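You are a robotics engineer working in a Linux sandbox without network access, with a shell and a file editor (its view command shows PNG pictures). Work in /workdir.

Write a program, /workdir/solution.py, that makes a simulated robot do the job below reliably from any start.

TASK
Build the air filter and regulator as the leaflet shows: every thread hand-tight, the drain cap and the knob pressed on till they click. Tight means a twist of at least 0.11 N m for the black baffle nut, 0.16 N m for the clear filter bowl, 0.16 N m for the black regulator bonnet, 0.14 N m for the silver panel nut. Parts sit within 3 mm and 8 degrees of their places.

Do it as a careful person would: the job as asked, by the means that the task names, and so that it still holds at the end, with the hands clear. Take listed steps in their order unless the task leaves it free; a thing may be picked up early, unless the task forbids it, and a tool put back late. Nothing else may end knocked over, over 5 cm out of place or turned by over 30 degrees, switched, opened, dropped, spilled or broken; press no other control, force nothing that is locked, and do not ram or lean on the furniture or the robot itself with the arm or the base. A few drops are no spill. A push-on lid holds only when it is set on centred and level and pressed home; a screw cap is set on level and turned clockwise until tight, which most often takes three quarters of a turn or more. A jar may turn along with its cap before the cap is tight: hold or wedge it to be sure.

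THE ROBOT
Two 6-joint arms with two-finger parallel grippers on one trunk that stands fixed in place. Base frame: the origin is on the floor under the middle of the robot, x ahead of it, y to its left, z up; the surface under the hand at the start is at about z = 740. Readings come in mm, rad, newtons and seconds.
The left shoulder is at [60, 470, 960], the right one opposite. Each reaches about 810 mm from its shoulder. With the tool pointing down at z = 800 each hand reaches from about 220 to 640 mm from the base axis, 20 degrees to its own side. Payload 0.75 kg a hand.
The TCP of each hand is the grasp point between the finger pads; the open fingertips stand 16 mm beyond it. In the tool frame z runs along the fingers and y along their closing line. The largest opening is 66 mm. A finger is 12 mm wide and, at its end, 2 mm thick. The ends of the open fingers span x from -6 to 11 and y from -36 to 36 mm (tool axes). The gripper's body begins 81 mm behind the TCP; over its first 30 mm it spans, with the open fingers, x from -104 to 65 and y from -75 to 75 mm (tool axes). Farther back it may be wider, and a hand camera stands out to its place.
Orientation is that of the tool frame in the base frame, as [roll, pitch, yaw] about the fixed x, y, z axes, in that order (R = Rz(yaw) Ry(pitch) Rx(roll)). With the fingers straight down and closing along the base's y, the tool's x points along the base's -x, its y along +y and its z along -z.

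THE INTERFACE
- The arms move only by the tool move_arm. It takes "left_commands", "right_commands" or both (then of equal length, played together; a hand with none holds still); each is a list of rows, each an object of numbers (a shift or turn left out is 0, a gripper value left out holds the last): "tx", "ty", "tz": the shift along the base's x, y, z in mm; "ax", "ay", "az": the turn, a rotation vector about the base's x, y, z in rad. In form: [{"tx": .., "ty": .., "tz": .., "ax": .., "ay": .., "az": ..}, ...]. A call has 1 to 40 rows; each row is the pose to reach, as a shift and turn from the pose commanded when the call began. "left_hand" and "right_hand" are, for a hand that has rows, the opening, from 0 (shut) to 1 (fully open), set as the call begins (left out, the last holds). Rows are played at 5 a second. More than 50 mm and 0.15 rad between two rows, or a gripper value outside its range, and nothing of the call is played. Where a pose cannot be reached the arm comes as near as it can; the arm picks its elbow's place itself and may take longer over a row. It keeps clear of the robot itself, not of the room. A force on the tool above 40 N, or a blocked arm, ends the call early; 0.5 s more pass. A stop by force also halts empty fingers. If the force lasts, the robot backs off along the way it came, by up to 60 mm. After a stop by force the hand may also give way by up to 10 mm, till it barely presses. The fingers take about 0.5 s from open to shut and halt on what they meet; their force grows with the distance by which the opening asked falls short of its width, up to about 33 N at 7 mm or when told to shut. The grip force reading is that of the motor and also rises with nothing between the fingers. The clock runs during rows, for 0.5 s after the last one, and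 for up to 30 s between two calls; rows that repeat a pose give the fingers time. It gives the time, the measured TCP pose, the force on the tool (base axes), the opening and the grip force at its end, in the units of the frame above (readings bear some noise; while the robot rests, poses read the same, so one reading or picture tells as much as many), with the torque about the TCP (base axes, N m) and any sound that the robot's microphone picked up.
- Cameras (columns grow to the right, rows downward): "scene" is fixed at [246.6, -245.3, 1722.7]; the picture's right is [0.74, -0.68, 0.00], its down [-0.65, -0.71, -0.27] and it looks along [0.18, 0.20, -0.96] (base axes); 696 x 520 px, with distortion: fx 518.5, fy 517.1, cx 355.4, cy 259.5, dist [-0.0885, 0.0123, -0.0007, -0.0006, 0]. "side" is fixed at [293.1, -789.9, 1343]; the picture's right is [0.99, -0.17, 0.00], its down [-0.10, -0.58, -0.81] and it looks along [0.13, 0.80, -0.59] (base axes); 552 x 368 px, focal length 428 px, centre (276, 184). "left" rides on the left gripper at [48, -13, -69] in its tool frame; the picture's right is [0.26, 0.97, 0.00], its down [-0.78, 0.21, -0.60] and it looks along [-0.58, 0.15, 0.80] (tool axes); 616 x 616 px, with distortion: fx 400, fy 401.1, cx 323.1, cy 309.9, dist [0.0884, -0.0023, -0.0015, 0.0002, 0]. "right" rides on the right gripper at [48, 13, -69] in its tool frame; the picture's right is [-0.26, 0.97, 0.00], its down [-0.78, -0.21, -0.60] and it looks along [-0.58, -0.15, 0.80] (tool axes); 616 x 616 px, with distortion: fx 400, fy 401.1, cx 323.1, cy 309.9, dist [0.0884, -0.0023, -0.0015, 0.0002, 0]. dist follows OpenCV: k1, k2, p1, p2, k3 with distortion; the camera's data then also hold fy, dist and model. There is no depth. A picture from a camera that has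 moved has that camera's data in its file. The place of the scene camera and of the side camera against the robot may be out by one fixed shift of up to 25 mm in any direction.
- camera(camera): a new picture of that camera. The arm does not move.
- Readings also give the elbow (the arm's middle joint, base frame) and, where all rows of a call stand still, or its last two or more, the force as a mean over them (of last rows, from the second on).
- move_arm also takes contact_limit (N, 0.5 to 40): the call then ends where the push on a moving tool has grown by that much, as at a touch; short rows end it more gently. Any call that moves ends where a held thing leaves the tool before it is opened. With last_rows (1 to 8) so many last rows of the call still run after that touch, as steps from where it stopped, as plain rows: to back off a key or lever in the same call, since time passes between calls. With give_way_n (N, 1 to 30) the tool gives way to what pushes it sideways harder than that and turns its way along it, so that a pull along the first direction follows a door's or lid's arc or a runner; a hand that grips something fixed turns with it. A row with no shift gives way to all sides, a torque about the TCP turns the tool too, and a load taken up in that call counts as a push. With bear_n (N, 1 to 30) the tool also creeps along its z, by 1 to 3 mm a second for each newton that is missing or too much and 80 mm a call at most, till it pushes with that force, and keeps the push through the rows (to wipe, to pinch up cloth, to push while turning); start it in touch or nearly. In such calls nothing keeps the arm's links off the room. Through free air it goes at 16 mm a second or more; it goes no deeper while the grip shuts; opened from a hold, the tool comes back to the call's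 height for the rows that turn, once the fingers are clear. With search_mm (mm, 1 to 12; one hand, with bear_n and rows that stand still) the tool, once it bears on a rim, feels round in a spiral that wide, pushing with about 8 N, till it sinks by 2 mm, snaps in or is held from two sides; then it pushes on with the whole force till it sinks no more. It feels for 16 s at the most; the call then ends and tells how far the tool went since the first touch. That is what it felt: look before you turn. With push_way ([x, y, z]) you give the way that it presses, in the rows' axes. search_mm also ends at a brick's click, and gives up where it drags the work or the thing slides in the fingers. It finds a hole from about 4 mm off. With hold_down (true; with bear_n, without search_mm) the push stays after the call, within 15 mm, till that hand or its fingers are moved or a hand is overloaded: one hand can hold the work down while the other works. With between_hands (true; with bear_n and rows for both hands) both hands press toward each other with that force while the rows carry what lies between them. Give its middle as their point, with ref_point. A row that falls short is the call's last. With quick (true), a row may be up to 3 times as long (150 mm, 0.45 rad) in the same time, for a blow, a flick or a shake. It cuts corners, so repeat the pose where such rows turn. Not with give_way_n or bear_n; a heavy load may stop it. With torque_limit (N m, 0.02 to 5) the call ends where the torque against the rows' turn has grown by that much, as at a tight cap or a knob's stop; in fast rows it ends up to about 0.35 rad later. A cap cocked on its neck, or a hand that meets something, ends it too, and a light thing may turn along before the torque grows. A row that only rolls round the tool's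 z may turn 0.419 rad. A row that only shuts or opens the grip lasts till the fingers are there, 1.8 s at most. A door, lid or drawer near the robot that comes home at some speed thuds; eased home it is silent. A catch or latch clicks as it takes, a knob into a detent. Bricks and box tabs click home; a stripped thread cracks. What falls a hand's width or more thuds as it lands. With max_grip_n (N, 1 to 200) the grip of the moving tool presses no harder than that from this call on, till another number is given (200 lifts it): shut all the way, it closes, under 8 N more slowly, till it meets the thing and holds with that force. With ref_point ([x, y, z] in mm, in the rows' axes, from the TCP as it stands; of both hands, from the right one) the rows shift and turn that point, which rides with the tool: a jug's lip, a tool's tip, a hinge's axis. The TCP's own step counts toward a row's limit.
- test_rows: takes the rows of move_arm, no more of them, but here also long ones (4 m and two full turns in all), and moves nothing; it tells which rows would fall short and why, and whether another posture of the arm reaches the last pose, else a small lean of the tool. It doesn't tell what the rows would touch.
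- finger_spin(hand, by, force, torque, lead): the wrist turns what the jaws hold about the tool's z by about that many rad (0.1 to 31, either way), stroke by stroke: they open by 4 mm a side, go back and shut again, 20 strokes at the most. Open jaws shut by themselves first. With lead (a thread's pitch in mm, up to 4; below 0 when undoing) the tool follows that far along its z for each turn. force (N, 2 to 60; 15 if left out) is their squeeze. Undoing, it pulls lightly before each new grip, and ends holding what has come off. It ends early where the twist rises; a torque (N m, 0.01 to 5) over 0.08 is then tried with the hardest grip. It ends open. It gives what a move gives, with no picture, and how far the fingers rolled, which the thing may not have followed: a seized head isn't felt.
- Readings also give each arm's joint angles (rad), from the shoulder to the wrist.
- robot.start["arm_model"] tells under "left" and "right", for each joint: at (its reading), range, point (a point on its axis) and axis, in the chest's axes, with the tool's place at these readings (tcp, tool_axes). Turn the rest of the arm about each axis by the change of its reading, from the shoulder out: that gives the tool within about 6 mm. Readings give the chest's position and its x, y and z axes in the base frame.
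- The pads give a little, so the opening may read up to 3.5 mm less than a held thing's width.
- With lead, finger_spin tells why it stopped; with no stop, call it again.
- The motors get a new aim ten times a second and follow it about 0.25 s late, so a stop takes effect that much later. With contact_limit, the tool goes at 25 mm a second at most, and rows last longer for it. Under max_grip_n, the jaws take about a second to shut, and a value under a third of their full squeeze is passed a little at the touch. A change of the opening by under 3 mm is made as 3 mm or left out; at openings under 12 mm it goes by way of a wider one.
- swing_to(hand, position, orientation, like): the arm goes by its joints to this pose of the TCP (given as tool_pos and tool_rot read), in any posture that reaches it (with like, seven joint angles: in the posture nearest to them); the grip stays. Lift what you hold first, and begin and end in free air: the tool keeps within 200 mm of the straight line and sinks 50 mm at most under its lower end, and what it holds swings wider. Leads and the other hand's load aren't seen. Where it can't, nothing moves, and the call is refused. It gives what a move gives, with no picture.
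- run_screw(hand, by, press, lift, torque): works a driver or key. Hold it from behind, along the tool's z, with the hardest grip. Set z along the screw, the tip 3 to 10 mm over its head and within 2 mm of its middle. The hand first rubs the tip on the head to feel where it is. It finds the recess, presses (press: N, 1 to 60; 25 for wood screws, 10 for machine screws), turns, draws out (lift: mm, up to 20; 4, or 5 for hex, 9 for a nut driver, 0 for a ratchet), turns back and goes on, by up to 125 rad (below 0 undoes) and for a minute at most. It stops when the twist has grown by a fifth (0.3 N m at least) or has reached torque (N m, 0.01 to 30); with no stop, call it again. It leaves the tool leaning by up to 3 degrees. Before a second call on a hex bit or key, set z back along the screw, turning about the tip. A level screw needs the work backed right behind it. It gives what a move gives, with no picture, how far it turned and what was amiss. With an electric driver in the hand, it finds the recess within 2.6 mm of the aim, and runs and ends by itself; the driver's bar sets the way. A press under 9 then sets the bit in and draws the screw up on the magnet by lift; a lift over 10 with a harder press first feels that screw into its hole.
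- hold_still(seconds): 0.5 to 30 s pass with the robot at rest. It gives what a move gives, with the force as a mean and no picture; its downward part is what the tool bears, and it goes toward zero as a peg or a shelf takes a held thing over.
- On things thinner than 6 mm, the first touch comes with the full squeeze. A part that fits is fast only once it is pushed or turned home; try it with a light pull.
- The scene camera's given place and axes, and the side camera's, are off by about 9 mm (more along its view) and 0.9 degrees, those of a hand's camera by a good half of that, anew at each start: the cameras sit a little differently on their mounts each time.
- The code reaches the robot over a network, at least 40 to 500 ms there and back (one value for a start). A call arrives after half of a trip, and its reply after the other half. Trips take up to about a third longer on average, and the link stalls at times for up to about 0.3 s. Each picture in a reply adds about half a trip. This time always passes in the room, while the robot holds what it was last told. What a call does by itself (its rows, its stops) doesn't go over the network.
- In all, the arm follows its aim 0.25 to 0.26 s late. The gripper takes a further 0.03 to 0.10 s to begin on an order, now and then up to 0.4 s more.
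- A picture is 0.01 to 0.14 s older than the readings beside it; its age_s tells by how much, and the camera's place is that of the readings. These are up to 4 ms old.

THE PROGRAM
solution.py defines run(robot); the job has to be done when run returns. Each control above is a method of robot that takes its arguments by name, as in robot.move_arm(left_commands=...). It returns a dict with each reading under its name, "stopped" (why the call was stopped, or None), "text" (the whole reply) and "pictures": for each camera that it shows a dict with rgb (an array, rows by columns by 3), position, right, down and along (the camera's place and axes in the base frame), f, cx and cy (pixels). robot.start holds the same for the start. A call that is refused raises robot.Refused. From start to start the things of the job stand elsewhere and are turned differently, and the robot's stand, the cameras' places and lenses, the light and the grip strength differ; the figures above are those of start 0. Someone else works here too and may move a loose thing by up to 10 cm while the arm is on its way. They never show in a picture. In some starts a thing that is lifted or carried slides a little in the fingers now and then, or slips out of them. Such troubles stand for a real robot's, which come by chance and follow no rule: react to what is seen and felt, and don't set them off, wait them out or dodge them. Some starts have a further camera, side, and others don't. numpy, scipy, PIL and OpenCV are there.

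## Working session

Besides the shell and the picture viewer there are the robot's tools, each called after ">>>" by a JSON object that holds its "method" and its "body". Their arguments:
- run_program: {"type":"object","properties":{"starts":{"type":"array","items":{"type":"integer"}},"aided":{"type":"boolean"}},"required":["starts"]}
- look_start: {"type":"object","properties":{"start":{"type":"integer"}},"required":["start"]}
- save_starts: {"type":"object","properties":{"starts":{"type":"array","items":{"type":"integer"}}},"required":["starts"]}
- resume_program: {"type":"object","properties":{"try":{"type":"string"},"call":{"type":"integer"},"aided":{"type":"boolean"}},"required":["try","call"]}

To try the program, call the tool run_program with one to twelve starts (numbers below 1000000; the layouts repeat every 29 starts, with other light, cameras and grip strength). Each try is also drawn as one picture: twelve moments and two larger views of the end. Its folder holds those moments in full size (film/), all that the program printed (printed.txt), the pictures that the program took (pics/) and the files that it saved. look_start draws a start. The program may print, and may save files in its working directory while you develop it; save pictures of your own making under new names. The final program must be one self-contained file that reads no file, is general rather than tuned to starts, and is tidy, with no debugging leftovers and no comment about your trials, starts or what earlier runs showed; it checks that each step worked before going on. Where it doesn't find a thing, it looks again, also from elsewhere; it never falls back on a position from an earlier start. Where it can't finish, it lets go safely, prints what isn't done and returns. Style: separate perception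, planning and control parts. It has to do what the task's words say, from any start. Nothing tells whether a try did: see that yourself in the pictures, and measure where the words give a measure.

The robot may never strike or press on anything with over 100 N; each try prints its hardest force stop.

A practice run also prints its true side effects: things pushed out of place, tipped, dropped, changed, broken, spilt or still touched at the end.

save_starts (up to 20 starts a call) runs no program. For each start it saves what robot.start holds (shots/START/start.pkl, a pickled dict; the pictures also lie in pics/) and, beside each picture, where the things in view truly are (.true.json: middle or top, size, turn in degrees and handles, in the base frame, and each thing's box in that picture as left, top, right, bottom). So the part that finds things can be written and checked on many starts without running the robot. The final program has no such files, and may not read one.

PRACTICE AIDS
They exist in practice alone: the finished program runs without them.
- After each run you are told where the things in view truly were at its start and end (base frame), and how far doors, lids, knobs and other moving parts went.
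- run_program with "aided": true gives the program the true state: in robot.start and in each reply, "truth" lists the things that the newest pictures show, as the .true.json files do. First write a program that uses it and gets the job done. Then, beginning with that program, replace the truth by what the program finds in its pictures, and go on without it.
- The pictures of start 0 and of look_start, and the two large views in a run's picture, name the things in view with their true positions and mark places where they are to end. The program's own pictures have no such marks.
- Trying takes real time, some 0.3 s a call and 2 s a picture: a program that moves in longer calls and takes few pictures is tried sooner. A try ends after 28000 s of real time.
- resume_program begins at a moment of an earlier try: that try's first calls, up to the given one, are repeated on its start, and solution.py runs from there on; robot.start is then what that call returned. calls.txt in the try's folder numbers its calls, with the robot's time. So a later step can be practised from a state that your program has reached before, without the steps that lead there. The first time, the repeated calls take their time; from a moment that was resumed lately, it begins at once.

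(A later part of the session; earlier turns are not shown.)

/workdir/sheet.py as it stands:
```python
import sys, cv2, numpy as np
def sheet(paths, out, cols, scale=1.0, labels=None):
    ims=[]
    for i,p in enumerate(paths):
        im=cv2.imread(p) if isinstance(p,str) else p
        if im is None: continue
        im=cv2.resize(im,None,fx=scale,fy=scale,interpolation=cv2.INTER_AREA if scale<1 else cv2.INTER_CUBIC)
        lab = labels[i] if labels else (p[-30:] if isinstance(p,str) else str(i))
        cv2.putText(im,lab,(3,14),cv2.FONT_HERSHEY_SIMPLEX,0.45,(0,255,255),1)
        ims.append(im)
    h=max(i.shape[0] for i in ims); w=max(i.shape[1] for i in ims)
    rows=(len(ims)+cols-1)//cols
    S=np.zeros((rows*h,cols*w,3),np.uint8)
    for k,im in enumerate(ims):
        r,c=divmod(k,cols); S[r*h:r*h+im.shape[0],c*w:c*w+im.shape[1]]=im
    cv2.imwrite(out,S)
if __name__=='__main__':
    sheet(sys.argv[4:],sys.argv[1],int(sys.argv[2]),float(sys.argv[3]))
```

```bash
cd /workdir && ls -la . src dev && wc -l src/*.py
```

```text
.:
total 60
drwxr-xr-x  9 agent agent 4096 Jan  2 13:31 .
drwxr-xr-x 22 root  root  4096 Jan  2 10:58 ..
drwxr-xr-x  2 agent agent 4096 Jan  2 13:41 dev
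-rw-r--r--  1 agent agent 1692 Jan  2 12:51 geo.py
-rw-r--r--  1 agent agent 1081 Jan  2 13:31 lib.py
drwxr-xr-x  2 agent agent 4096 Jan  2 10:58 pics
drwxr-xr-x 10 agent agent 4096 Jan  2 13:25 runs
-rw-r--r--  1 agent agent  874 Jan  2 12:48 sheet.py
drwxr-xr-x 42 agent agent 4096 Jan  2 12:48 shots
-rw-r--r--  1 agent agent 4677 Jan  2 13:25 solution.py
drwxr-xr-x  2 agent agent 4096 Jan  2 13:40 src
drwxr-xr-x  3 agent agent 4096 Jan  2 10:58 start0
drwxr-xr-x  2 agent agent 4096 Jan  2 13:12 v

dev:
total 224
drwxr-xr-x 2 agent agent  4096 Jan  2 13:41 .
drwxr-xr-x 9 agent agent  4096 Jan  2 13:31 ..
-rw-r--r-- 1 agent agent 70730 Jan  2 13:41 D.pkl
-rw-r--r-- 1 agent agent  2346 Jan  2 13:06 ba.py
-rw-r--r-- 1 agent agent  3347 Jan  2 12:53 base.py
-rw-r--r-- 1 agent agent 11332 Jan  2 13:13 bear.pkl
-rw-r--r-- 1 agent agent   437 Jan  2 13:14 cal0.pkl
-rw-r--r-- 1 agent agent   437 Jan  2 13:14 cal1.pkl
-rw-r--r-- 1 agent agent   983 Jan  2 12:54 e1.py
-rw-r--r-- 1 agent agent  1627 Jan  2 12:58 e2.py
-rw-r--r-- 1 agent agent  1424 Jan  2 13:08 e3.py
-rw-r--r-- 1 agent agent  1252 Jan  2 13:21 e4.py
-rw-r--r-- 1 agent agent  1330 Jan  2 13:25 e5.py
-rw-r--r-- 1 agent agent  8481 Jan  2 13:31 eng.py
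-rw-r--r-- 1 agent agent  7312 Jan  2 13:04 fing.pkl
-rw-r--r-- 1 agent agent   952 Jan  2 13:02 fing.py
-rw-r--r-- 1 agent agent  3807 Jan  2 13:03 fing2.py
-rw-r--r-- 1 agent agent  3728 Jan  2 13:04 fing3.py
-rw-r--r-- 1 agent agent 10471 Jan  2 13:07 fix.pkl
-rw-r--r-- 1 agent agent  2127 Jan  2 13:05 fix0.py
-rw-r--r-- 1 agent agent   788 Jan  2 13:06 fix1.py
-rw-r--r-- 1 agent agent   584 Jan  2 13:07 fix2.py
-rw-r--r-- 1 agent agent  1555 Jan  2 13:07 fix3.py
-rw-r--r-- 1 agent agent  2879 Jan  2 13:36 fix4.py
-rw-r--r-- 1 agent agent   941 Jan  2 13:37 fixG.pkl
-rw-r--r-- 1 agent agent  2555 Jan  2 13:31 old_head.py
-rw-r--r-- 1 agent agent  2159 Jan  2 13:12 parts0.py
-rw-r--r-- 1 agent agent  4318 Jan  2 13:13 parts1.py
-rw-r--r-- 1 agent agent  1452 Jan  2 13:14 parts2.py
-rw-r--r-- 1 agent agent  1239 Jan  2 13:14 parts3.py
-rw-r--r-- 1 agent agent  2046 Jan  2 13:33 tune.py

src:
total 56
drwxr-xr-x 2 agent agent  4096 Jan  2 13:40 .
drwxr-xr-x 9 agent agent  4096 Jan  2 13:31 ..
-rw-r--r-- 1 agent agent  2514 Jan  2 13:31 00_head.py
-rw-r--r-- 1 agent agent  2880 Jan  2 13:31 10_robot.py
-rw-r--r-- 1 agent agent  7025 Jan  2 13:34 20_shapes.py
-rw-r--r-- 1 agent agent 10325 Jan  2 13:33 25_picture.py
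-rw-r--r-- 1 agent agent  6787 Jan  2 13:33 30_belief.py
-rw-r--r-- 1 agent agent  5162 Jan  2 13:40 35_catalog.py
-rw-r--r-- 1 agent agent  3597 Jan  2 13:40 40_scene.py
   90 src/00_head.py
   68 src/10_robot.py
  147 src/20_shapes.py
  196 src/25_picture.py
  152 src/30_belief.py
   89 src/35_catalog.py
   85 src/40_scene.py
  827 total
```

```bash
cd /workdir && cat src/00_head.py src/10_robot.py src/20_shapes.py lib.py
```

```text
"""Assemble the air filter and regulator shown on the leaflet."""
from dataclasses import dataclass
from functools import lru_cache, reduce
from itertools import accumulate, product

import cv2
import numpy as np
from scipy.spatial import ConvexHull
from scipy.spatial.transform import Rotation

# =====================================================================================
# Geometry (mm, rad; poses are 4 x 4 matrices)
# =====================================================================================

UP = np.array([0.0, 0.0, 1.0])


def unit(v):
    v = np.asarray(v, float)
    return v / np.maximum(np.linalg.norm(v, axis=-1, keepdims=True), 1e-12)


def turn(rotvec):
    return cv2.Rodrigues(np.asarray(rotvec, float))[0]


def turn_of(rotation):
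    return Rotation.from_matrix(rotation).as_rotvec()


def about_y(angle):
    c, s = np.cos(angle), np.sin(angle)
    return np.array([[c, 0, s], [0, 1, 0], [-s, 0, c]])


def about_z(angle):
    c, s = np.cos(angle), np.sin(angle)
    return np.array([[c, -s, 0], [s, c, 0], [0, 0, 1]])


def turn_between(a, b):
    """The smallest rotation that takes the direction a to the direction b."""
    axis = np.cross(a, b)
    if np.linalg.norm(axis) < 1e-9:
        return np.eye(3) if np.dot(a, b) > 0 else turn(np.pi * unit(np.cross(a, [0.6, 0.8, 0.1])))
    return turn(unit(axis) * angle_between(a, b))


def angle_between(a, b):
    return float(np.arctan2(np.linalg.norm(np.cross(a, b)), np.dot(a, b)))


def wrap(angle):
    return (angle + np.pi) % (2 * np.pi) - np.pi


def frame(position=(0, 0, 0), rotation=None):
    pose = np.eye(4)
    pose[:3, 3] = position
    if rotation is not None:
        pose[:3, :3] = rotation
    return pose


def inverse(pose):
    return frame(-pose[:3, :3].T @ pose[:3, 3], pose[:3, :3].T)


def apply(pose, points):
    return np.asarray(points, float) @ pose[:3, :3].T + pose[:3, 3]


def nudged(pose, step):
    """The pose shifted by step[:3] and turned about its origin by step[3:], in outer axes."""
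    return frame(pose[:3, 3] + step[:3], turn(step[3:]) @ pose[:3, :3])


def shifted(pose, shift):
    return frame(pose[:3, 3] + shift, pose[:3, :3])


def difference(pose, origin):
    """The step for which nudged(origin, step) is pose."""
    return np.r_[pose[:3, 3] - origin[:3, 3], turn_of(pose[:3, :3] @ origin[:3, :3].T)]


def swung(pose, pivot, rotation):
    """The pose turned about a point."""
    return frame(pivot + rotation @ (pose[:3, 3] - pivot), rotation @ pose[:3, :3])



# =====================================================================================
# The robot's arms
# =====================================================================================

HANDS = ("left", "right")
UPPER_ARM, FOREARM, WRIST_TO_TCP, ELBOW_BEND = 305.85, 300.0, 199.75, 0.196
SHOULDER = {"left": np.array([60.0, 470.0, 960.0]), "right": np.array([60.0, -470.0, 960.0])}
SENSE = {"left": -1.0, "right": 1.0}
JOINT_RANGE = np.array([[-2.9, -1.6, 0.5, -2.8, -1.7, -2.8], [2.9, 1.15, 2.85, 2.8, 2.1, 2.8]])
FULL_OPENING = 66.0


def joint_steps(hand, joints):
    """The frame of each joint in that of the joint before it, and last the tool's."""
    waist, shoulder, elbow, forearm, wrist, roll = joints
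    sense = SENSE[hand]
    return [frame(SHOULDER[hand], about_z(sense * waist)),
            frame(rotation=about_y(shoulder + ELBOW_BEND)),
            frame((0, 0, UPPER_ARM), about_y(elbow - ELBOW_BEND)),
            frame((0, 0, FOREARM), about_z(sense * forearm)),
            frame(rotation=about_y(wrist)),
            frame(rotation=about_z(sense * roll)),
            frame((0, 0, WRIST_TO_TCP))]


def joint_frames(hand, joints):
    return list(accumulate(joint_steps(hand, joints), np.matmul))


def tool_at(hand, joints):
    return joint_frames(hand, joints)[-1]


def joints_for(hand, tool, near=None):
    """The joint angles for a tool pose, nearest to the given ones. None if it is too far."""
    wrist = tool[:3, 3] - tool[:3, 2] * WRIST_TO_TCP - SHOULDER[hand]
    cosine = (wrist @ wrist - UPPER_ARM ** 2 - FOREARM ** 2) / (2 * UPPER_ARM * FOREARM)
    if abs(cosine) > 1:
        return None
    bend = np.arccos(cosine)
    heading = np.arctan2(wrist[1], wrist[0])
    lean = (np.arctan2(np.hypot(wrist[0], wrist[1]), wrist[2])
            - np.arctan2(FOREARM * np.sin(bend), UPPER_ARM + FOREARM * cosine))
    rest = (about_z(heading) @ about_y(lean + bend)).T @ tool[:3, :3]
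    sense = SENSE[hand]
    joints = np.array([sense * heading, lean - ELBOW_BEND, bend + ELBOW_BEND,
                       sense * np.arctan2(rest[1, 2], rest[0, 2]),
                       np.arccos(np.clip(rest[2, 2], -1, 1)),
                       sense * np.arctan2(rest[2, 1], -rest[2, 0])])
    flipped = wrap(joints * [1, 1, 1, 1, -1, 1] + [0, 0, 0, np.pi, 0, np.pi])
    near = np.zeros(6) if near is None else near
    return min(joints, flipped, key=lambda q: np.abs(q - near)[3:].sum())


def tool_axes(heading, tilt):
    """The tool pointing down, then tilted toward the heading, with its closing line level."""
    return about_z(heading) @ about_y(np.pi - tilt)


def read_pose(reply, hand):
    rotation = Rotation.from_euler("xyz", reply[hand + "_tool_rot"]).as_matrix()
    return frame(reply[hand + "_tool_pos"], rotation)


def read_joints(reply, hand):
    return np.delete(np.asarray(reply[hand + "_joint angles"], float), 2)


# =====================================================================================
# Perception: shapes. Each gives the edges that an eye could see, and says what it hides.
# An outline is an array [n, 3, 3] of point, direction along the edge and way out.
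# =====================================================================================

def moved_outline(pose, outline):
    outline = outline @ pose[:3, :3].T
    outline[:, 0] += pose[:3, 3]
    return outline


def line_outline(start, end, outward, gap):
    start, end = np.asarray(start, float), np.asarray(end, float)
    count = int(np.clip(np.linalg.norm(end - start) / gap, 2, 24))
    outline = np.empty((count, 3, 3))
    outline[:, 0] = start + np.outer((np.arange(count) + 0.5) / count, end - start)
    outline[:, 1] = (end - start) / np.linalg.norm(end - start)
    outline[:, 2] = outward
    return outline


class Turned:
    """A solid of revolution. The profile runs up its outside, in rows of radius, height
    and whether an edge shows there."""

    def __init__(self, profile, pose=None):
        profile = np.array(profile, float)
        self.profile, self.shows = profile[:, :2], profile[:, 2] > 0
        self.pose = np.eye(4) if pose is None else pose
        self.slopes = np.diff(self.profile, axis=0)
        self.normals = unit(self.slopes[:, ::-1] * [1, -1])

    def outline(self, eye, gap):
        eye = apply(inverse(self.pose), eye)
        pieces = []
        for i in np.flatnonzero(self.shows):
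            radius, height = self.profile[i]
            out = unit(self.normals[max(i - 1, 0):i + 1].sum(0))
            angles = np.linspace(0, 2 * np.pi, int(np.clip(6.3 * radius / gap, 10, 48)), False)
            ring = np.c_[np.cos(angles), np.sin(angles), 0 * angles]
            pieces.append(np.stack([ring * radius + UP * height, ring[:, [1, 0, 2]] * [-1, 1, 0],
                                    ring * out[0] + UP * out[1]], 1))
        for (radius, height), (wider, higher), out in zip(self.profile, self.slopes, self.normals):
            if higher < 1.5:
                continue
            cosine = (radius + (eye[2] - height) * wider / higher) / np.hypot(eye[0], eye[1])
            for side in (1, -1) if abs(cosine) < 1 else ():
                way = about_z(np.arctan2(eye[1], eye[0]) + side * np.arccos(cosine))[:, 0]
                start = way * radius + UP * height
                pieces.append(line_outline(start, start + way * wider + UP * higher,
                                           way * out[0] + UP * out[1], gap))
        return moved_outline(self.pose, np.vstack(pieces))

    def crossings(self, points, eye):
        """How far toward the eye (0 to 1) each point's ray meets each band of the profile."""
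        back = inverse(self.pose)
        points = apply(back, points)
        rays = apply(back, eye) - points
        (x, y, z), (dx, dy, dz) = points.T[:, :, None], rays.T[:, :, None]
        radius, height = self.profile[:-1].T
        wider, higher = self.slopes.T
        with np.errstate(all="ignore"):
            flat = (height - z) / dz
            across = (np.hypot(x + flat * dx, y + flat * dy) - radius) / wider
            found = [np.where((higher == 0) & (across >= 0) & (across <= 1), flat, -1)]
            slope = wider / higher
            here = radius + slope * (z - height)
            a = dx * dx + dy * dy - (slope * dz) ** 2
            b = x * dx + y * dy - here * slope * dz
            root = np.sqrt(b * b - a * (x * x + y * y - here * here))
            for share in ((-b - root) / a, (-b + root) / a):
                up = (z + share * dz - height) / higher
                found.append(np.where((up >= 0) & (up <= 1), share, -1))
        return np.max(found, axis=0)

    def hides(self, points, eye):
        return (self.crossings(points, eye) > 0).any(1)


class Block:
    """A box with rounded edges, which show only where they are its outline."""

    def __init__(self, low, high, rounding):
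        self.low, self.high = np.array(low, float), np.array(high, float)
        self.rounding = rounding

    def outline(self, eye, gap):
        low, high = self.low + self.rounding, self.high - self.rounding
        pieces = [np.empty((0, 3, 3))]
        for axis, first, second in product(range(3), (-1, 1), (-1, 1)):
            along = np.eye(3)[axis]
            faces = np.eye(3)[[(axis + 1) % 3, (axis + 2) % 3]] * [[first], [second]]
            corner = faces.sum(0)
            start = np.where(corner > 0, high, low)
            view = (eye - start) * (1 - along)
            if np.prod(faces @ view - self.rounding) < 0:
                out = np.cross(along, view)
                out = unit(out * np.sign(out @ corner) + unit(view) * self.rounding)
                start = start + out * self.rounding
                pieces.append(line_outline(start, start + along * (high - low), out, gap))
        return np.vstack(pieces)

    def hides(self, points, eye):
        with np.errstate(all="ignore"):
            a = (self.low + 0.4 * self.rounding - points) / (eye - points)
            b = (self.high - 0.4 * self.rounding - points) / (eye - points)
        return np.maximum(np.minimum(a, b).max(1), 0) < np.minimum(np.maximum(a, b).min(1), 1)


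class Hull:
    """A convex solid, of which only the listed edges (start, end, way out) are looked for."""

    def __init__(self, corners, edges=()):
        self.corners, self.edges = np.asarray(corners, float), edges
        self.faces = np.unique(ConvexHull(self.corners).equations.round(6), axis=0)

    def outline(self, eye, gap):
        return np.vstack([np.empty((0, 3, 3))] + [line_outline(*edge, gap) for edge in self.edges])

    def hides(self, points, eye, margin=0.6):
        outside = points @ self.faces[:, :3].T + self.faces[:, 3] - margin
        leaving = (eye - points) @ self.faces[:, :3].T
        with np.errstate(all="ignore"):
            share = -outside / leaving
        return (np.where(leaving < 0, share, 0).max(1, initial=0)
                < np.where(leaving > 0, share, 1).min(1, initial=1))


FINGER_BLADE = [(7.2, 0, 17), (7.2, 1.7, 17), (-2.55, 0, 16.8), (-2.55, 1.7, 16.8), (18, 26, -38),
                (18, 5, -38), (-33, 8, -66), (-33, 30, -66), (10, 8, -66)]
FINGER_KNUCKLE = [(15, 4, -28), (15, 24, -28), (24, 4, -34), (24, 27, -34), (29, 4, -45),
                  (29, 28, -45), (27, 5, -62), (27, 30, -62), (0, 5, -62), (0, 30, -62)]
FINGER_EDGES = [((7.2, 0, 17), (-2.55, -0.1, 16.8)), ((-2.55, -0.1, 16.8), (-18.5, 4.33, -26.6)),
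                ((7.2, 1.7, 17), (11.85, 12.25, -6.6))]


@lru_cache(maxsize=64)
def finger_shapes(opening):
    """Both fingers in the tool frame."""
    shapes = []
    for side in (1, -1):
        blade, knuckle, edges = ((np.array(corners) + [0, opening / 2, 0]) * [1, side, 1]
                                 for corners in (FINGER_BLADE, FINGER_KNUCKLE, FINGER_EDGES))
        shapes += [Hull(blade, [(start, end, np.zeros(3)) for start, end in edges]), Hull(knuckle)]
    return shapes
import glob as _g, json, pickle, glob, time, sys, os
for _f in sorted(_g.glob('/workdir/src/*.py')): exec(compile(open(_f).read(),_f,'exec'))
sys.path.insert(0,'/workdir')
from sheet import sheet
np.set_printoptions(suppress=True,linewidth=200,precision=2)
def truth(s):
    th={}
    for f in glob.glob(f'/workdir/shots/{s}/pics/*.true.json'):
        for t in json.load(open(f))['things']: th[t['name']]=t
    return th
def start(s): return pickle.load(open(f'/workdir/shots/{s}/start.pkl','rb'))
def draw(pic,uv,k=1,col=(0,255,255),box=None,gamma=0.7,im=None):
    if box is None: box=(0,0,pic.rgb.shape[1],pic.rgb.shape[0])
    if im is None:
        a=np.pad(pic.rgb,((400,400),(400,400),(0,0)))[box[1]+400:box[3]+400,box[0]+400:box[2]+400,::-1]
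        im=cv2.resize((255*(a/255.)**gamma).astype('u1'),None,fx=k,fy=k,interpolation=cv2.INTER_CUBIC)
    for u,v in np.asarray(uv).reshape(-1,2):
        if abs(u)<5000 and abs(v)<5000: cv2.circle(im,(int(round(((u-box[0]+.5)*k-.5)*16)),int(round(((v-box[1]+.5)*k-.5)*16))),10 if k<2 else 16,col,-1,cv2.LINE_AA,4)
    return im
```

```bash
cd /workdir && cat src/25_picture.py src/30_belief.py
```

```text
# =====================================================================================
# Perception: pictures, and fitting a shape's edges to them (poses in the camera's frame)
# =====================================================================================

class Picture:
    def __init__(self, data):
        self.rgb = np.asarray(data["rgb"])
        axes = np.array([data["right"], data["down"], data["along"]], float).T
        self.given_pose = frame(data["position"], Rotation.from_matrix(axes).as_matrix())
        self.focal = np.array([data["f"], data.get("fy", data["f"])], float)
        self.centre = np.array([data["cx"], data["cy"]], float)
        self.distortion = np.array(data.get("dist", np.zeros(5)), float)
        self.tones = cv2.GaussianBlur((self.rgb / np.float32(255)) ** np.float32(0.7), (0, 0), 0.7)
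        self.edge_maps = {}

    def project(self, points):
        depth = np.maximum(points[..., 2], 1e-3)
        x, y = points[..., 0] / depth, points[..., 1] / depth
        k1, k2, p1, p2, k3 = self.distortion
        r2 = np.minimum(x * x + y * y, 3.0)
        gain = 1 + r2 * (k1 + r2 * (k2 + r2 * k3))
        u = x * gain + 2 * p1 * x * y + p2 * (r2 + 2 * x * x)
        v = y * gain + p1 * (r2 + 2 * y * y) + 2 * p2 * x * y
        return np.stack([u, v], -1) * self.focal + self.centre

    def rays(self, pixels):
        flat = (np.asarray(pixels, float).reshape(-1, 1, 2) - self.centre) / self.focal
        flat = cv2.undistortPoints(flat, np.eye(3), self.distortion).reshape(-1, 2)
        return unit(np.c_[flat, np.ones(len(flat))])

    def contains(self, pixels, border=4):
        size = np.array(self.rgb.shape[1::-1])
        return ((pixels > border) & (pixels < size - 1 - border)).all(-1)

    def tones_at(self, pixels):
        pixels = pixels.astype(np.float32)
        return cv2.remap(self.tones, pixels[..., 0], pixels[..., 1], cv2.INTER_LINEAR,
                         borderMode=cv2.BORDER_REPLICATE)

    def edge_map(self, blur):
        """For eight directions: how much each pixel's neighbourhood is like an edge across it."""
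        if 0 not in self.edge_maps:
            gx = cv2.Sobel(self.tones, cv2.CV_32F, 1, 0, scale=1 / 8)
            gy = cv2.Sobel(self.tones, cv2.CV_32F, 0, 1, scale=1 / 8)
            xx, yy, xy = (gx * gx).sum(2), (gy * gy).sum(2), (gx * gy).sum(2)
            size = np.sqrt(xx + yy) + 1e-6
            ridge = (size / cv2.dilate(size, np.ones((3, 3), np.uint8))) ** 2
            strength = np.clip(size / 0.025 - 0.2, 0, 1) * ridge
            angles = np.arange(8) * np.pi / 4
            self.edge_maps[0] = [
                strength * (0.5 + (float(np.cos(a)) * (xx - yy) / 2 + float(np.sin(a)) * xy) / size ** 2) ** 4
                for a in angles]
        if blur not in self.edge_maps:
            window = np.ones((2 * (blur // 2) + 1,) * 2, np.uint8)
            self.edge_maps[blur] = np.array([
                cv2.GaussianBlur(cv2.dilate(layer, window), (0, 0), 0.6 * blur)
                for layer in self.edge_maps[0]])
        return self.edge_maps[blur]

    def edge_likeness(self, pixels, normals, blur):
        layers = self.edge_map(blur)
        layer = np.rint(np.arctan2(normals[..., 1], normals[..., 0]) * 8 / np.pi).astype(int) % 8
        u = np.clip(np.rint(pixels[..., 0]).astype(int), 0, layers.shape[2] - 1)
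        v = np.clip(np.rint(pixels[..., 1]).astype(int), 0, layers.shape[1] - 1)
        return layers[layer, v, u]

    def nearest_edges(self, pixels, normals, reach):
        """For each pixel, the offset along its normal to a near, clear edge, and how clear it is."""
        offsets = np.arange(-reach - 1, reach + 1.01, 0.5)
        line = pixels[:, None] + offsets[:, None] * normals[:, None]
        aside = 1.2 * normals[:, None, ::-1] * [-1, 1]
        tones = sum(self.tones_at(line + k * aside) for k in (-1, 0, 1)) / 3
        slope, offsets = np.linalg.norm(tones[:, 2:] - tones[:, :-2], axis=2), offsets[2:-2]
        before, here, after = slope[:, :-2], slope[:, 1:-1], slope[:, 2:]
        clearness = np.where((here > before) & (here >= after) & (here > 0.01), here / 0.06, 0)
        merit = np.minimum(clearness, 0.9 + 0.1 * clearness) * np.exp(-1.4 * (offsets / reach) ** 2)
        best = np.arange(len(pixels)), merit.argmax(1)
        bend = np.minimum(before[best] - 2 * here[best] + after[best], -1e-9)
        refined = offsets[best[1]] + np.clip(0.25 * (before[best] - after[best]) / bend, -0.5, 0.5)
        return refined, np.minimum(clearness[best], 1)


@dataclass
class Sighting:
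    """A fitted pose, with what the picture alone says about it."""
    pose: np.ndarray
    information: np.ndarray
    pull: np.ndarray
    samples: int
    support: float
    surprise: float

    @property
    def merit(self):
        return self.support - 0.004 * self.surprise


class EdgeFit:
    """Fits a body to a picture. The blockers are pairs of a shape and its pose."""

    SAMPLE_GAP = 5.0
    FEWEST_SAMPLES = 14

    def __init__(self, picture, shapes, blockers=(), hides_itself=True):
        self.picture, self.shapes, self.hides_itself = picture, shapes, hides_itself
        self.blockers = [(shape, inverse(pose)) for shape, pose in blockers]

    def blocked(self, points):
        blocked = ~self.picture.contains(self.picture.project(points)) | (points[:, 2] < 20)
        for shape, back in self.blockers:
            blocked[~blocked] = shape.hides(apply(back, points[~blocked]), back[:3, 3])
        return blocked

    def outline(self, pose):
        """The visible edges, in the body's own frame."""
        eye = inverse(pose)[:3, 3]
        gap = self.SAMPLE_GAP * np.linalg.norm(eye) / self.picture.focal[0]
        outline = np.vstack([shape.outline(eye, gap) for shape in self.shapes])
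        outline = outline[~self.blocked(apply(pose, outline[:, 0]))]
        for shape in self.shapes if self.hides_itself else ():
            outline = outline[~shape.hides(outline[:, 0] + 0.25 * outline[:, 2], eye)]
        return outline

    def linearised(self, outline, pose):
        """The samples' pixels and normals, and how a step of the pose moves the pixels."""
        points, along, _ = moved_outline(pose, outline).transpose(1, 0, 2)
        pixels = self.picture.project(points)
        by_shift = (self.picture.project(points[:, None] + 0.01 * np.eye(3)) - pixels[:, None]) / 0.01
        by_turn = np.cross((points - pose[:3, 3])[:, :, None], by_shift, axis=1)
        normals = unit(np.einsum("nkp,nk->np", by_shift, along))[:, ::-1] * [-1, 1]
        return pixels, normals, np.concatenate([by_shift, by_turn], 1)

    def guesses(self, outline, pose, root):
        """A few promising poses, from ever narrower clouds drawn within the doubt."""
        pixels, normals, motion = self.linearised(outline[::len(outline) // 160 + 1], pose)
        motion = np.einsum("nkp,kj->jnp", motion, root)
        across = (motion * normals).sum(2)
        sway = across @ across.T / len(pixels)
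        reaches = np.sqrt(np.maximum(np.linalg.eigvalsh(sway), 0))
        blurs = [blur for blur in (6, 3, 1) if blur < reaches[-1] * 1.5]
        if not blurs:
            return []
        random = np.random.default_rng(0)
        count = int(np.clip(150 * np.prod(np.maximum(1.5 * reaches / blurs[0], 1)), 500, 12000))
        cloud = 1.3 * random.normal(size=(count, 6))
        for blur in np.repeat(blurs, 2):
            shifts = (cloud @ motion.reshape(6, -1)).reshape(len(cloud), -1, 2)
            merit = (self.picture.edge_likeness(pixels + shifts, normals, blur).mean(1)
                     - 0.004 * np.square(cloud).sum(1))
            order, leaders = np.argsort(-merit)[:1000], []
            while len(order) and len(leaders) < 16:
                leaders.append(cloud[order[0]])
                apart = cloud[order] - leaders[-1]
                order = order[((apart @ sway) * apart).sum(1) > (1.5 * blur) ** 2]
            scatter = np.linalg.cholesky(np.linalg.inv(np.eye(6) * 2 + sway / (0.6 * blur) ** 2))
            cloud = np.vstack([leaders, np.repeat(leaders, 70, 0)
                               + random.normal(size=(70 * len(leaders), 6)) @ scatter.T])
        return [nudged(pose, root @ leader) for leader in leaders[:3]]

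    def refine(self, pose, expected, root):
        for reach in (4, 4, 3, 3, 2, 2):
            if reach != 3:
                outline = self.outline(pose)
            if len(outline) < self.FEWEST_SAMPLES:
                return None
            pixels, normals, motion = self.linearised(outline, pose)
            offsets, clearness = self.picture.nearest_edges(pixels, normals, reach)
            rows = np.einsum("nkp,np->nk", motion, normals)
            swell = np.sign((outline[:, 2] @ pose[:3, :3].T * rows[:, :3]).sum(1))
            rows = np.c_[rows, swell]
            weights = clearness / (1 + (4 * offsets / reach) ** 2) / (1.0 + len(rows) / 200)
            normal = rows.T @ (rows * weights[:, None]) + np.diag([0] * 6 + [1 / 0.25 ** 2])
            right = rows.T @ (weights * offsets)
            information = normal[:6, :6] - np.outer(normal[6, :6], normal[6, :6]) / normal[6, 6]
            pull = right[:6] - normal[6, :6] * right[6] / normal[6, 6]
            away = difference(pose, expected)
            whitened = np.linalg.solve(np.eye(6) + root.T @ information @ root,
                                       root.T @ (pull + information @ away))
            step = root @ whitened - away
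            pose = nudged(pose, step)
        support = np.mean(np.minimum(2.5 * clearness, 1) * np.exp(-(offsets / 1.2) ** 2))
        return Sighting(pose, information, pull - information @ step, len(outline),
                        float(support), float(whitened @ whitened))

    def best(self, expected, doubt):
        """The best fit near the expected pose, or None where too little of the body shows."""
        values, vectors = np.linalg.eigh(doubt)
        root = vectors * np.sqrt(np.maximum(values, 0))
        outline = self.outline(expected)
        if len(outline) < self.FEWEST_SAMPLES:
            return None
        starts = [expected] + self.guesses(outline, expected, root)
        fits = [self.refine(start, expected, root) for start in starts]
        return max(filter(None, fits), key=lambda fit: fit.merit, default=None)


# =====================================================================================
# Perception: what is believed about the arms, their cameras and the things of the job.
# All are links of one tree whose small errors share a Gaussian; each sighting narrows it.
# =====================================================================================

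def cross_matrix(v):
    return np.array([[0, -v[2], v[1]], [v[2], 0, -v[0]], [-v[1], v[0], 0]])


class Belief:
    def __init__(self):
        self.links = []
        self.covariance = np.zeros((0, 0))

    def enter(self, link):
        self.links.append(link)
        self.covariance = np.pad(self.covariance, (0, 6))
        return slice(len(self.covariance) - 6, len(self.covariance))

    def relation(self, viewer, link):
        """How the errors move a link as seen from another, in that one's axes."""
        pose = link.pose
        jacobian = link.jacobian(pose[:3, 3]) - viewer.jacobian(pose[:3, 3])
        return np.kron(np.eye(2), viewer.pose[:3, :3].T) @ jacobian

    def doubt(self, viewer, link):
        jacobian = self.relation(viewer, link)
        return jacobian @ self.covariance @ jacobian.T

    def absorb(self, viewer, link, sighting):
        total = np.zeros(len(self.covariance))
        for _ in range(3):
            jacobian = self.relation(viewer, link)
            shared = self.covariance @ jacobian.T
            gain = shared @ np.linalg.inv(np.eye(6) + sighting.information @ jacobian @ shared)
            miss = difference(sighting.pose, link.seen_from(viewer)) + jacobian @ total
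            step = gain @ (sighting.information @ miss + sighting.pull) - total
            for other in self.links:
                other.correct(step[other.slot])
            total += step
        self.covariance -= gain @ sighting.information @ shared.T
        self.covariance = (self.covariance + self.covariance.T) / 2


class Link:
    """A frame at an offset from its parent, give or take a spread in its own axes."""

    def __init__(self, belief, parent=None, offset=None, spread=0.0, shapes=()):
        self.belief, self.shapes = belief, shapes
        self.slot = belief.enter(self)
        self.put(parent, np.eye(4) if offset is None else offset, spread)

    def put(self, parent, offset, spread):
        """Forgets what was known of this link and begins anew."""
        self.parent, self.offset, self.correction = parent, offset, np.eye(4)
        self.fade(0.0, spread)

    def fade(self, kept, spread):
        """Keeps a share of the present error and draws the rest anew."""
        covariance = self.belief.covariance
        covariance[self.slot] *= kept
        covariance[:, self.slot] *= kept
        self.loosen(np.sqrt(1 - kept ** 2) * np.asarray(spread))
        self.correction = nudged(np.eye(4), kept * difference(self.correction, np.eye(4)))

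    def loosen(self, spread):
        self.belief.covariance[self.slot, self.slot] += np.eye(6) * np.square(spread)

    def hang_on(self, parent):
        """Goes over to another parent, staying where it is and as sure of it as before."""
        pose, covariance = self.pose, self.belief.covariance
        rows = (np.kron(np.eye(2), pose[:3, :3].T)
                @ (self.jacobian(pose[:3, 3]) - parent.jacobian(pose[:3, 3])))
        covariance[self.slot] = rows @ covariance
        covariance[:, self.slot] = covariance @ rows.T
        self.parent, self.offset, self.correction = parent, inverse(parent.pose) @ pose, np.eye(4)

    def correct(self, step):
        self.correction = self.correction @ frame(step[:3], turn(step[3:]))

    @property
    def pose(self):
        own = self.offset @ self.correction
        return own if self.parent is None else self.parent.pose @ own

    def seen_from(self, viewer):
        return inverse(viewer.pose) @ self.pose

    def jacobian(self, point):
        """How the errors shift and turn a point that rides on this link."""
        jacobian = np.zeros((6, len(self.belief.covariance)))
        link = self
        while link is not None:
            pose = link.pose
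            axes = pose[:3, :3]
            jacobian[:, link.slot] = np.block([[axes, cross_matrix(pose[:3, 3] - point) @ axes],
                                               [np.zeros((3, 3)), axes]])
            link = link.parent
        return jacobian


class HandModel:
    """Where a hand and its camera truly are, given what the motors read."""

    JOINT_SPREADS = [(5, 5, 4, 0.004, 0.004, 0.035), (0, 0, 0, 0.003, 0.035, 0),
                     (0, 0.5, 1, 0.003, 0.035, 0.003), (0.5, 0.5, 1, 0.003, 0, 0.035),
                     (0, 0, 0, 0.003, 0.035, 0), (0, 0, 0, 0.003, 0, 0.035),
                     (3, 3, 3, 0.01, 0.01, 0)]
    DRIFT = np.repeat([0.5, 0.002], 3)
    JITTER = np.repeat([0.25, 0.001], 3)
    MOUNT_SPREAD = (3.5, 3.5, 6, 0.008, 0.008, 0.008)

    def __init__(self, belief, hand, start):
        self.hand, self.joints = hand, []
        for spread in self.JOINT_SPREADS:
            self.joints.append(Link(belief, self.joints[-1] if self.joints else None, None, spread))
        self.drift = Link(belief, self.joints[-1], None, self.DRIFT)
        self.tool = Link(belief, self.drift, None, self.JITTER)
        self.read = read_pose(start, hand)
        mount = inverse(self.read) @ Picture(start["pictures"][hand]).given_pose
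        self.camera = Link(belief, self.tool, mount, self.MOUNT_SPREAD)
        self.follow(start)

    def follow(self, reply):
        read = read_pose(reply, self.hand)
        moved = np.linalg.norm(difference(read, self.read) * np.repeat([1, 200], 3))
        if moved > 0:
            self.drift.fade(np.exp(-moved / 150), self.DRIFT)
            self.tool.fade(0.0, self.JITTER)
        self.read, self.angles = read, read_joints(reply, self.hand)
        for link, step in zip(self.joints, joint_steps(self.hand, self.angles)):
            link.offset = step
        self.drift.offset = inverse(tool_at(self.hand, self.angles)) @ read
        self.opening = float(reply[self.hand + "_grip_width"])
        self.tool.shapes = finger_shapes(round(self.opening, 1))

    def truly_at(self, angles):
        steps = joint_steps(self.hand, angles)
        chain = [step @ link.correction for step, link in zip(steps, self.joints)]
        return reduce(np.matmul, chain) @ self.drift.correction

    def angles_for(self, tool, near):
        """The joint readings at which the tool truly has this pose. None if it is too far."""
        read = tool @ inverse(self.truly_at(near)) @ tool_at(self.hand, near)
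        for _ in range(4):
            near = joints_for(self.hand, read, near)
            if near is None:
                return None
            read = read @ inverse(self.truly_at(near)) @ tool
        return near
```

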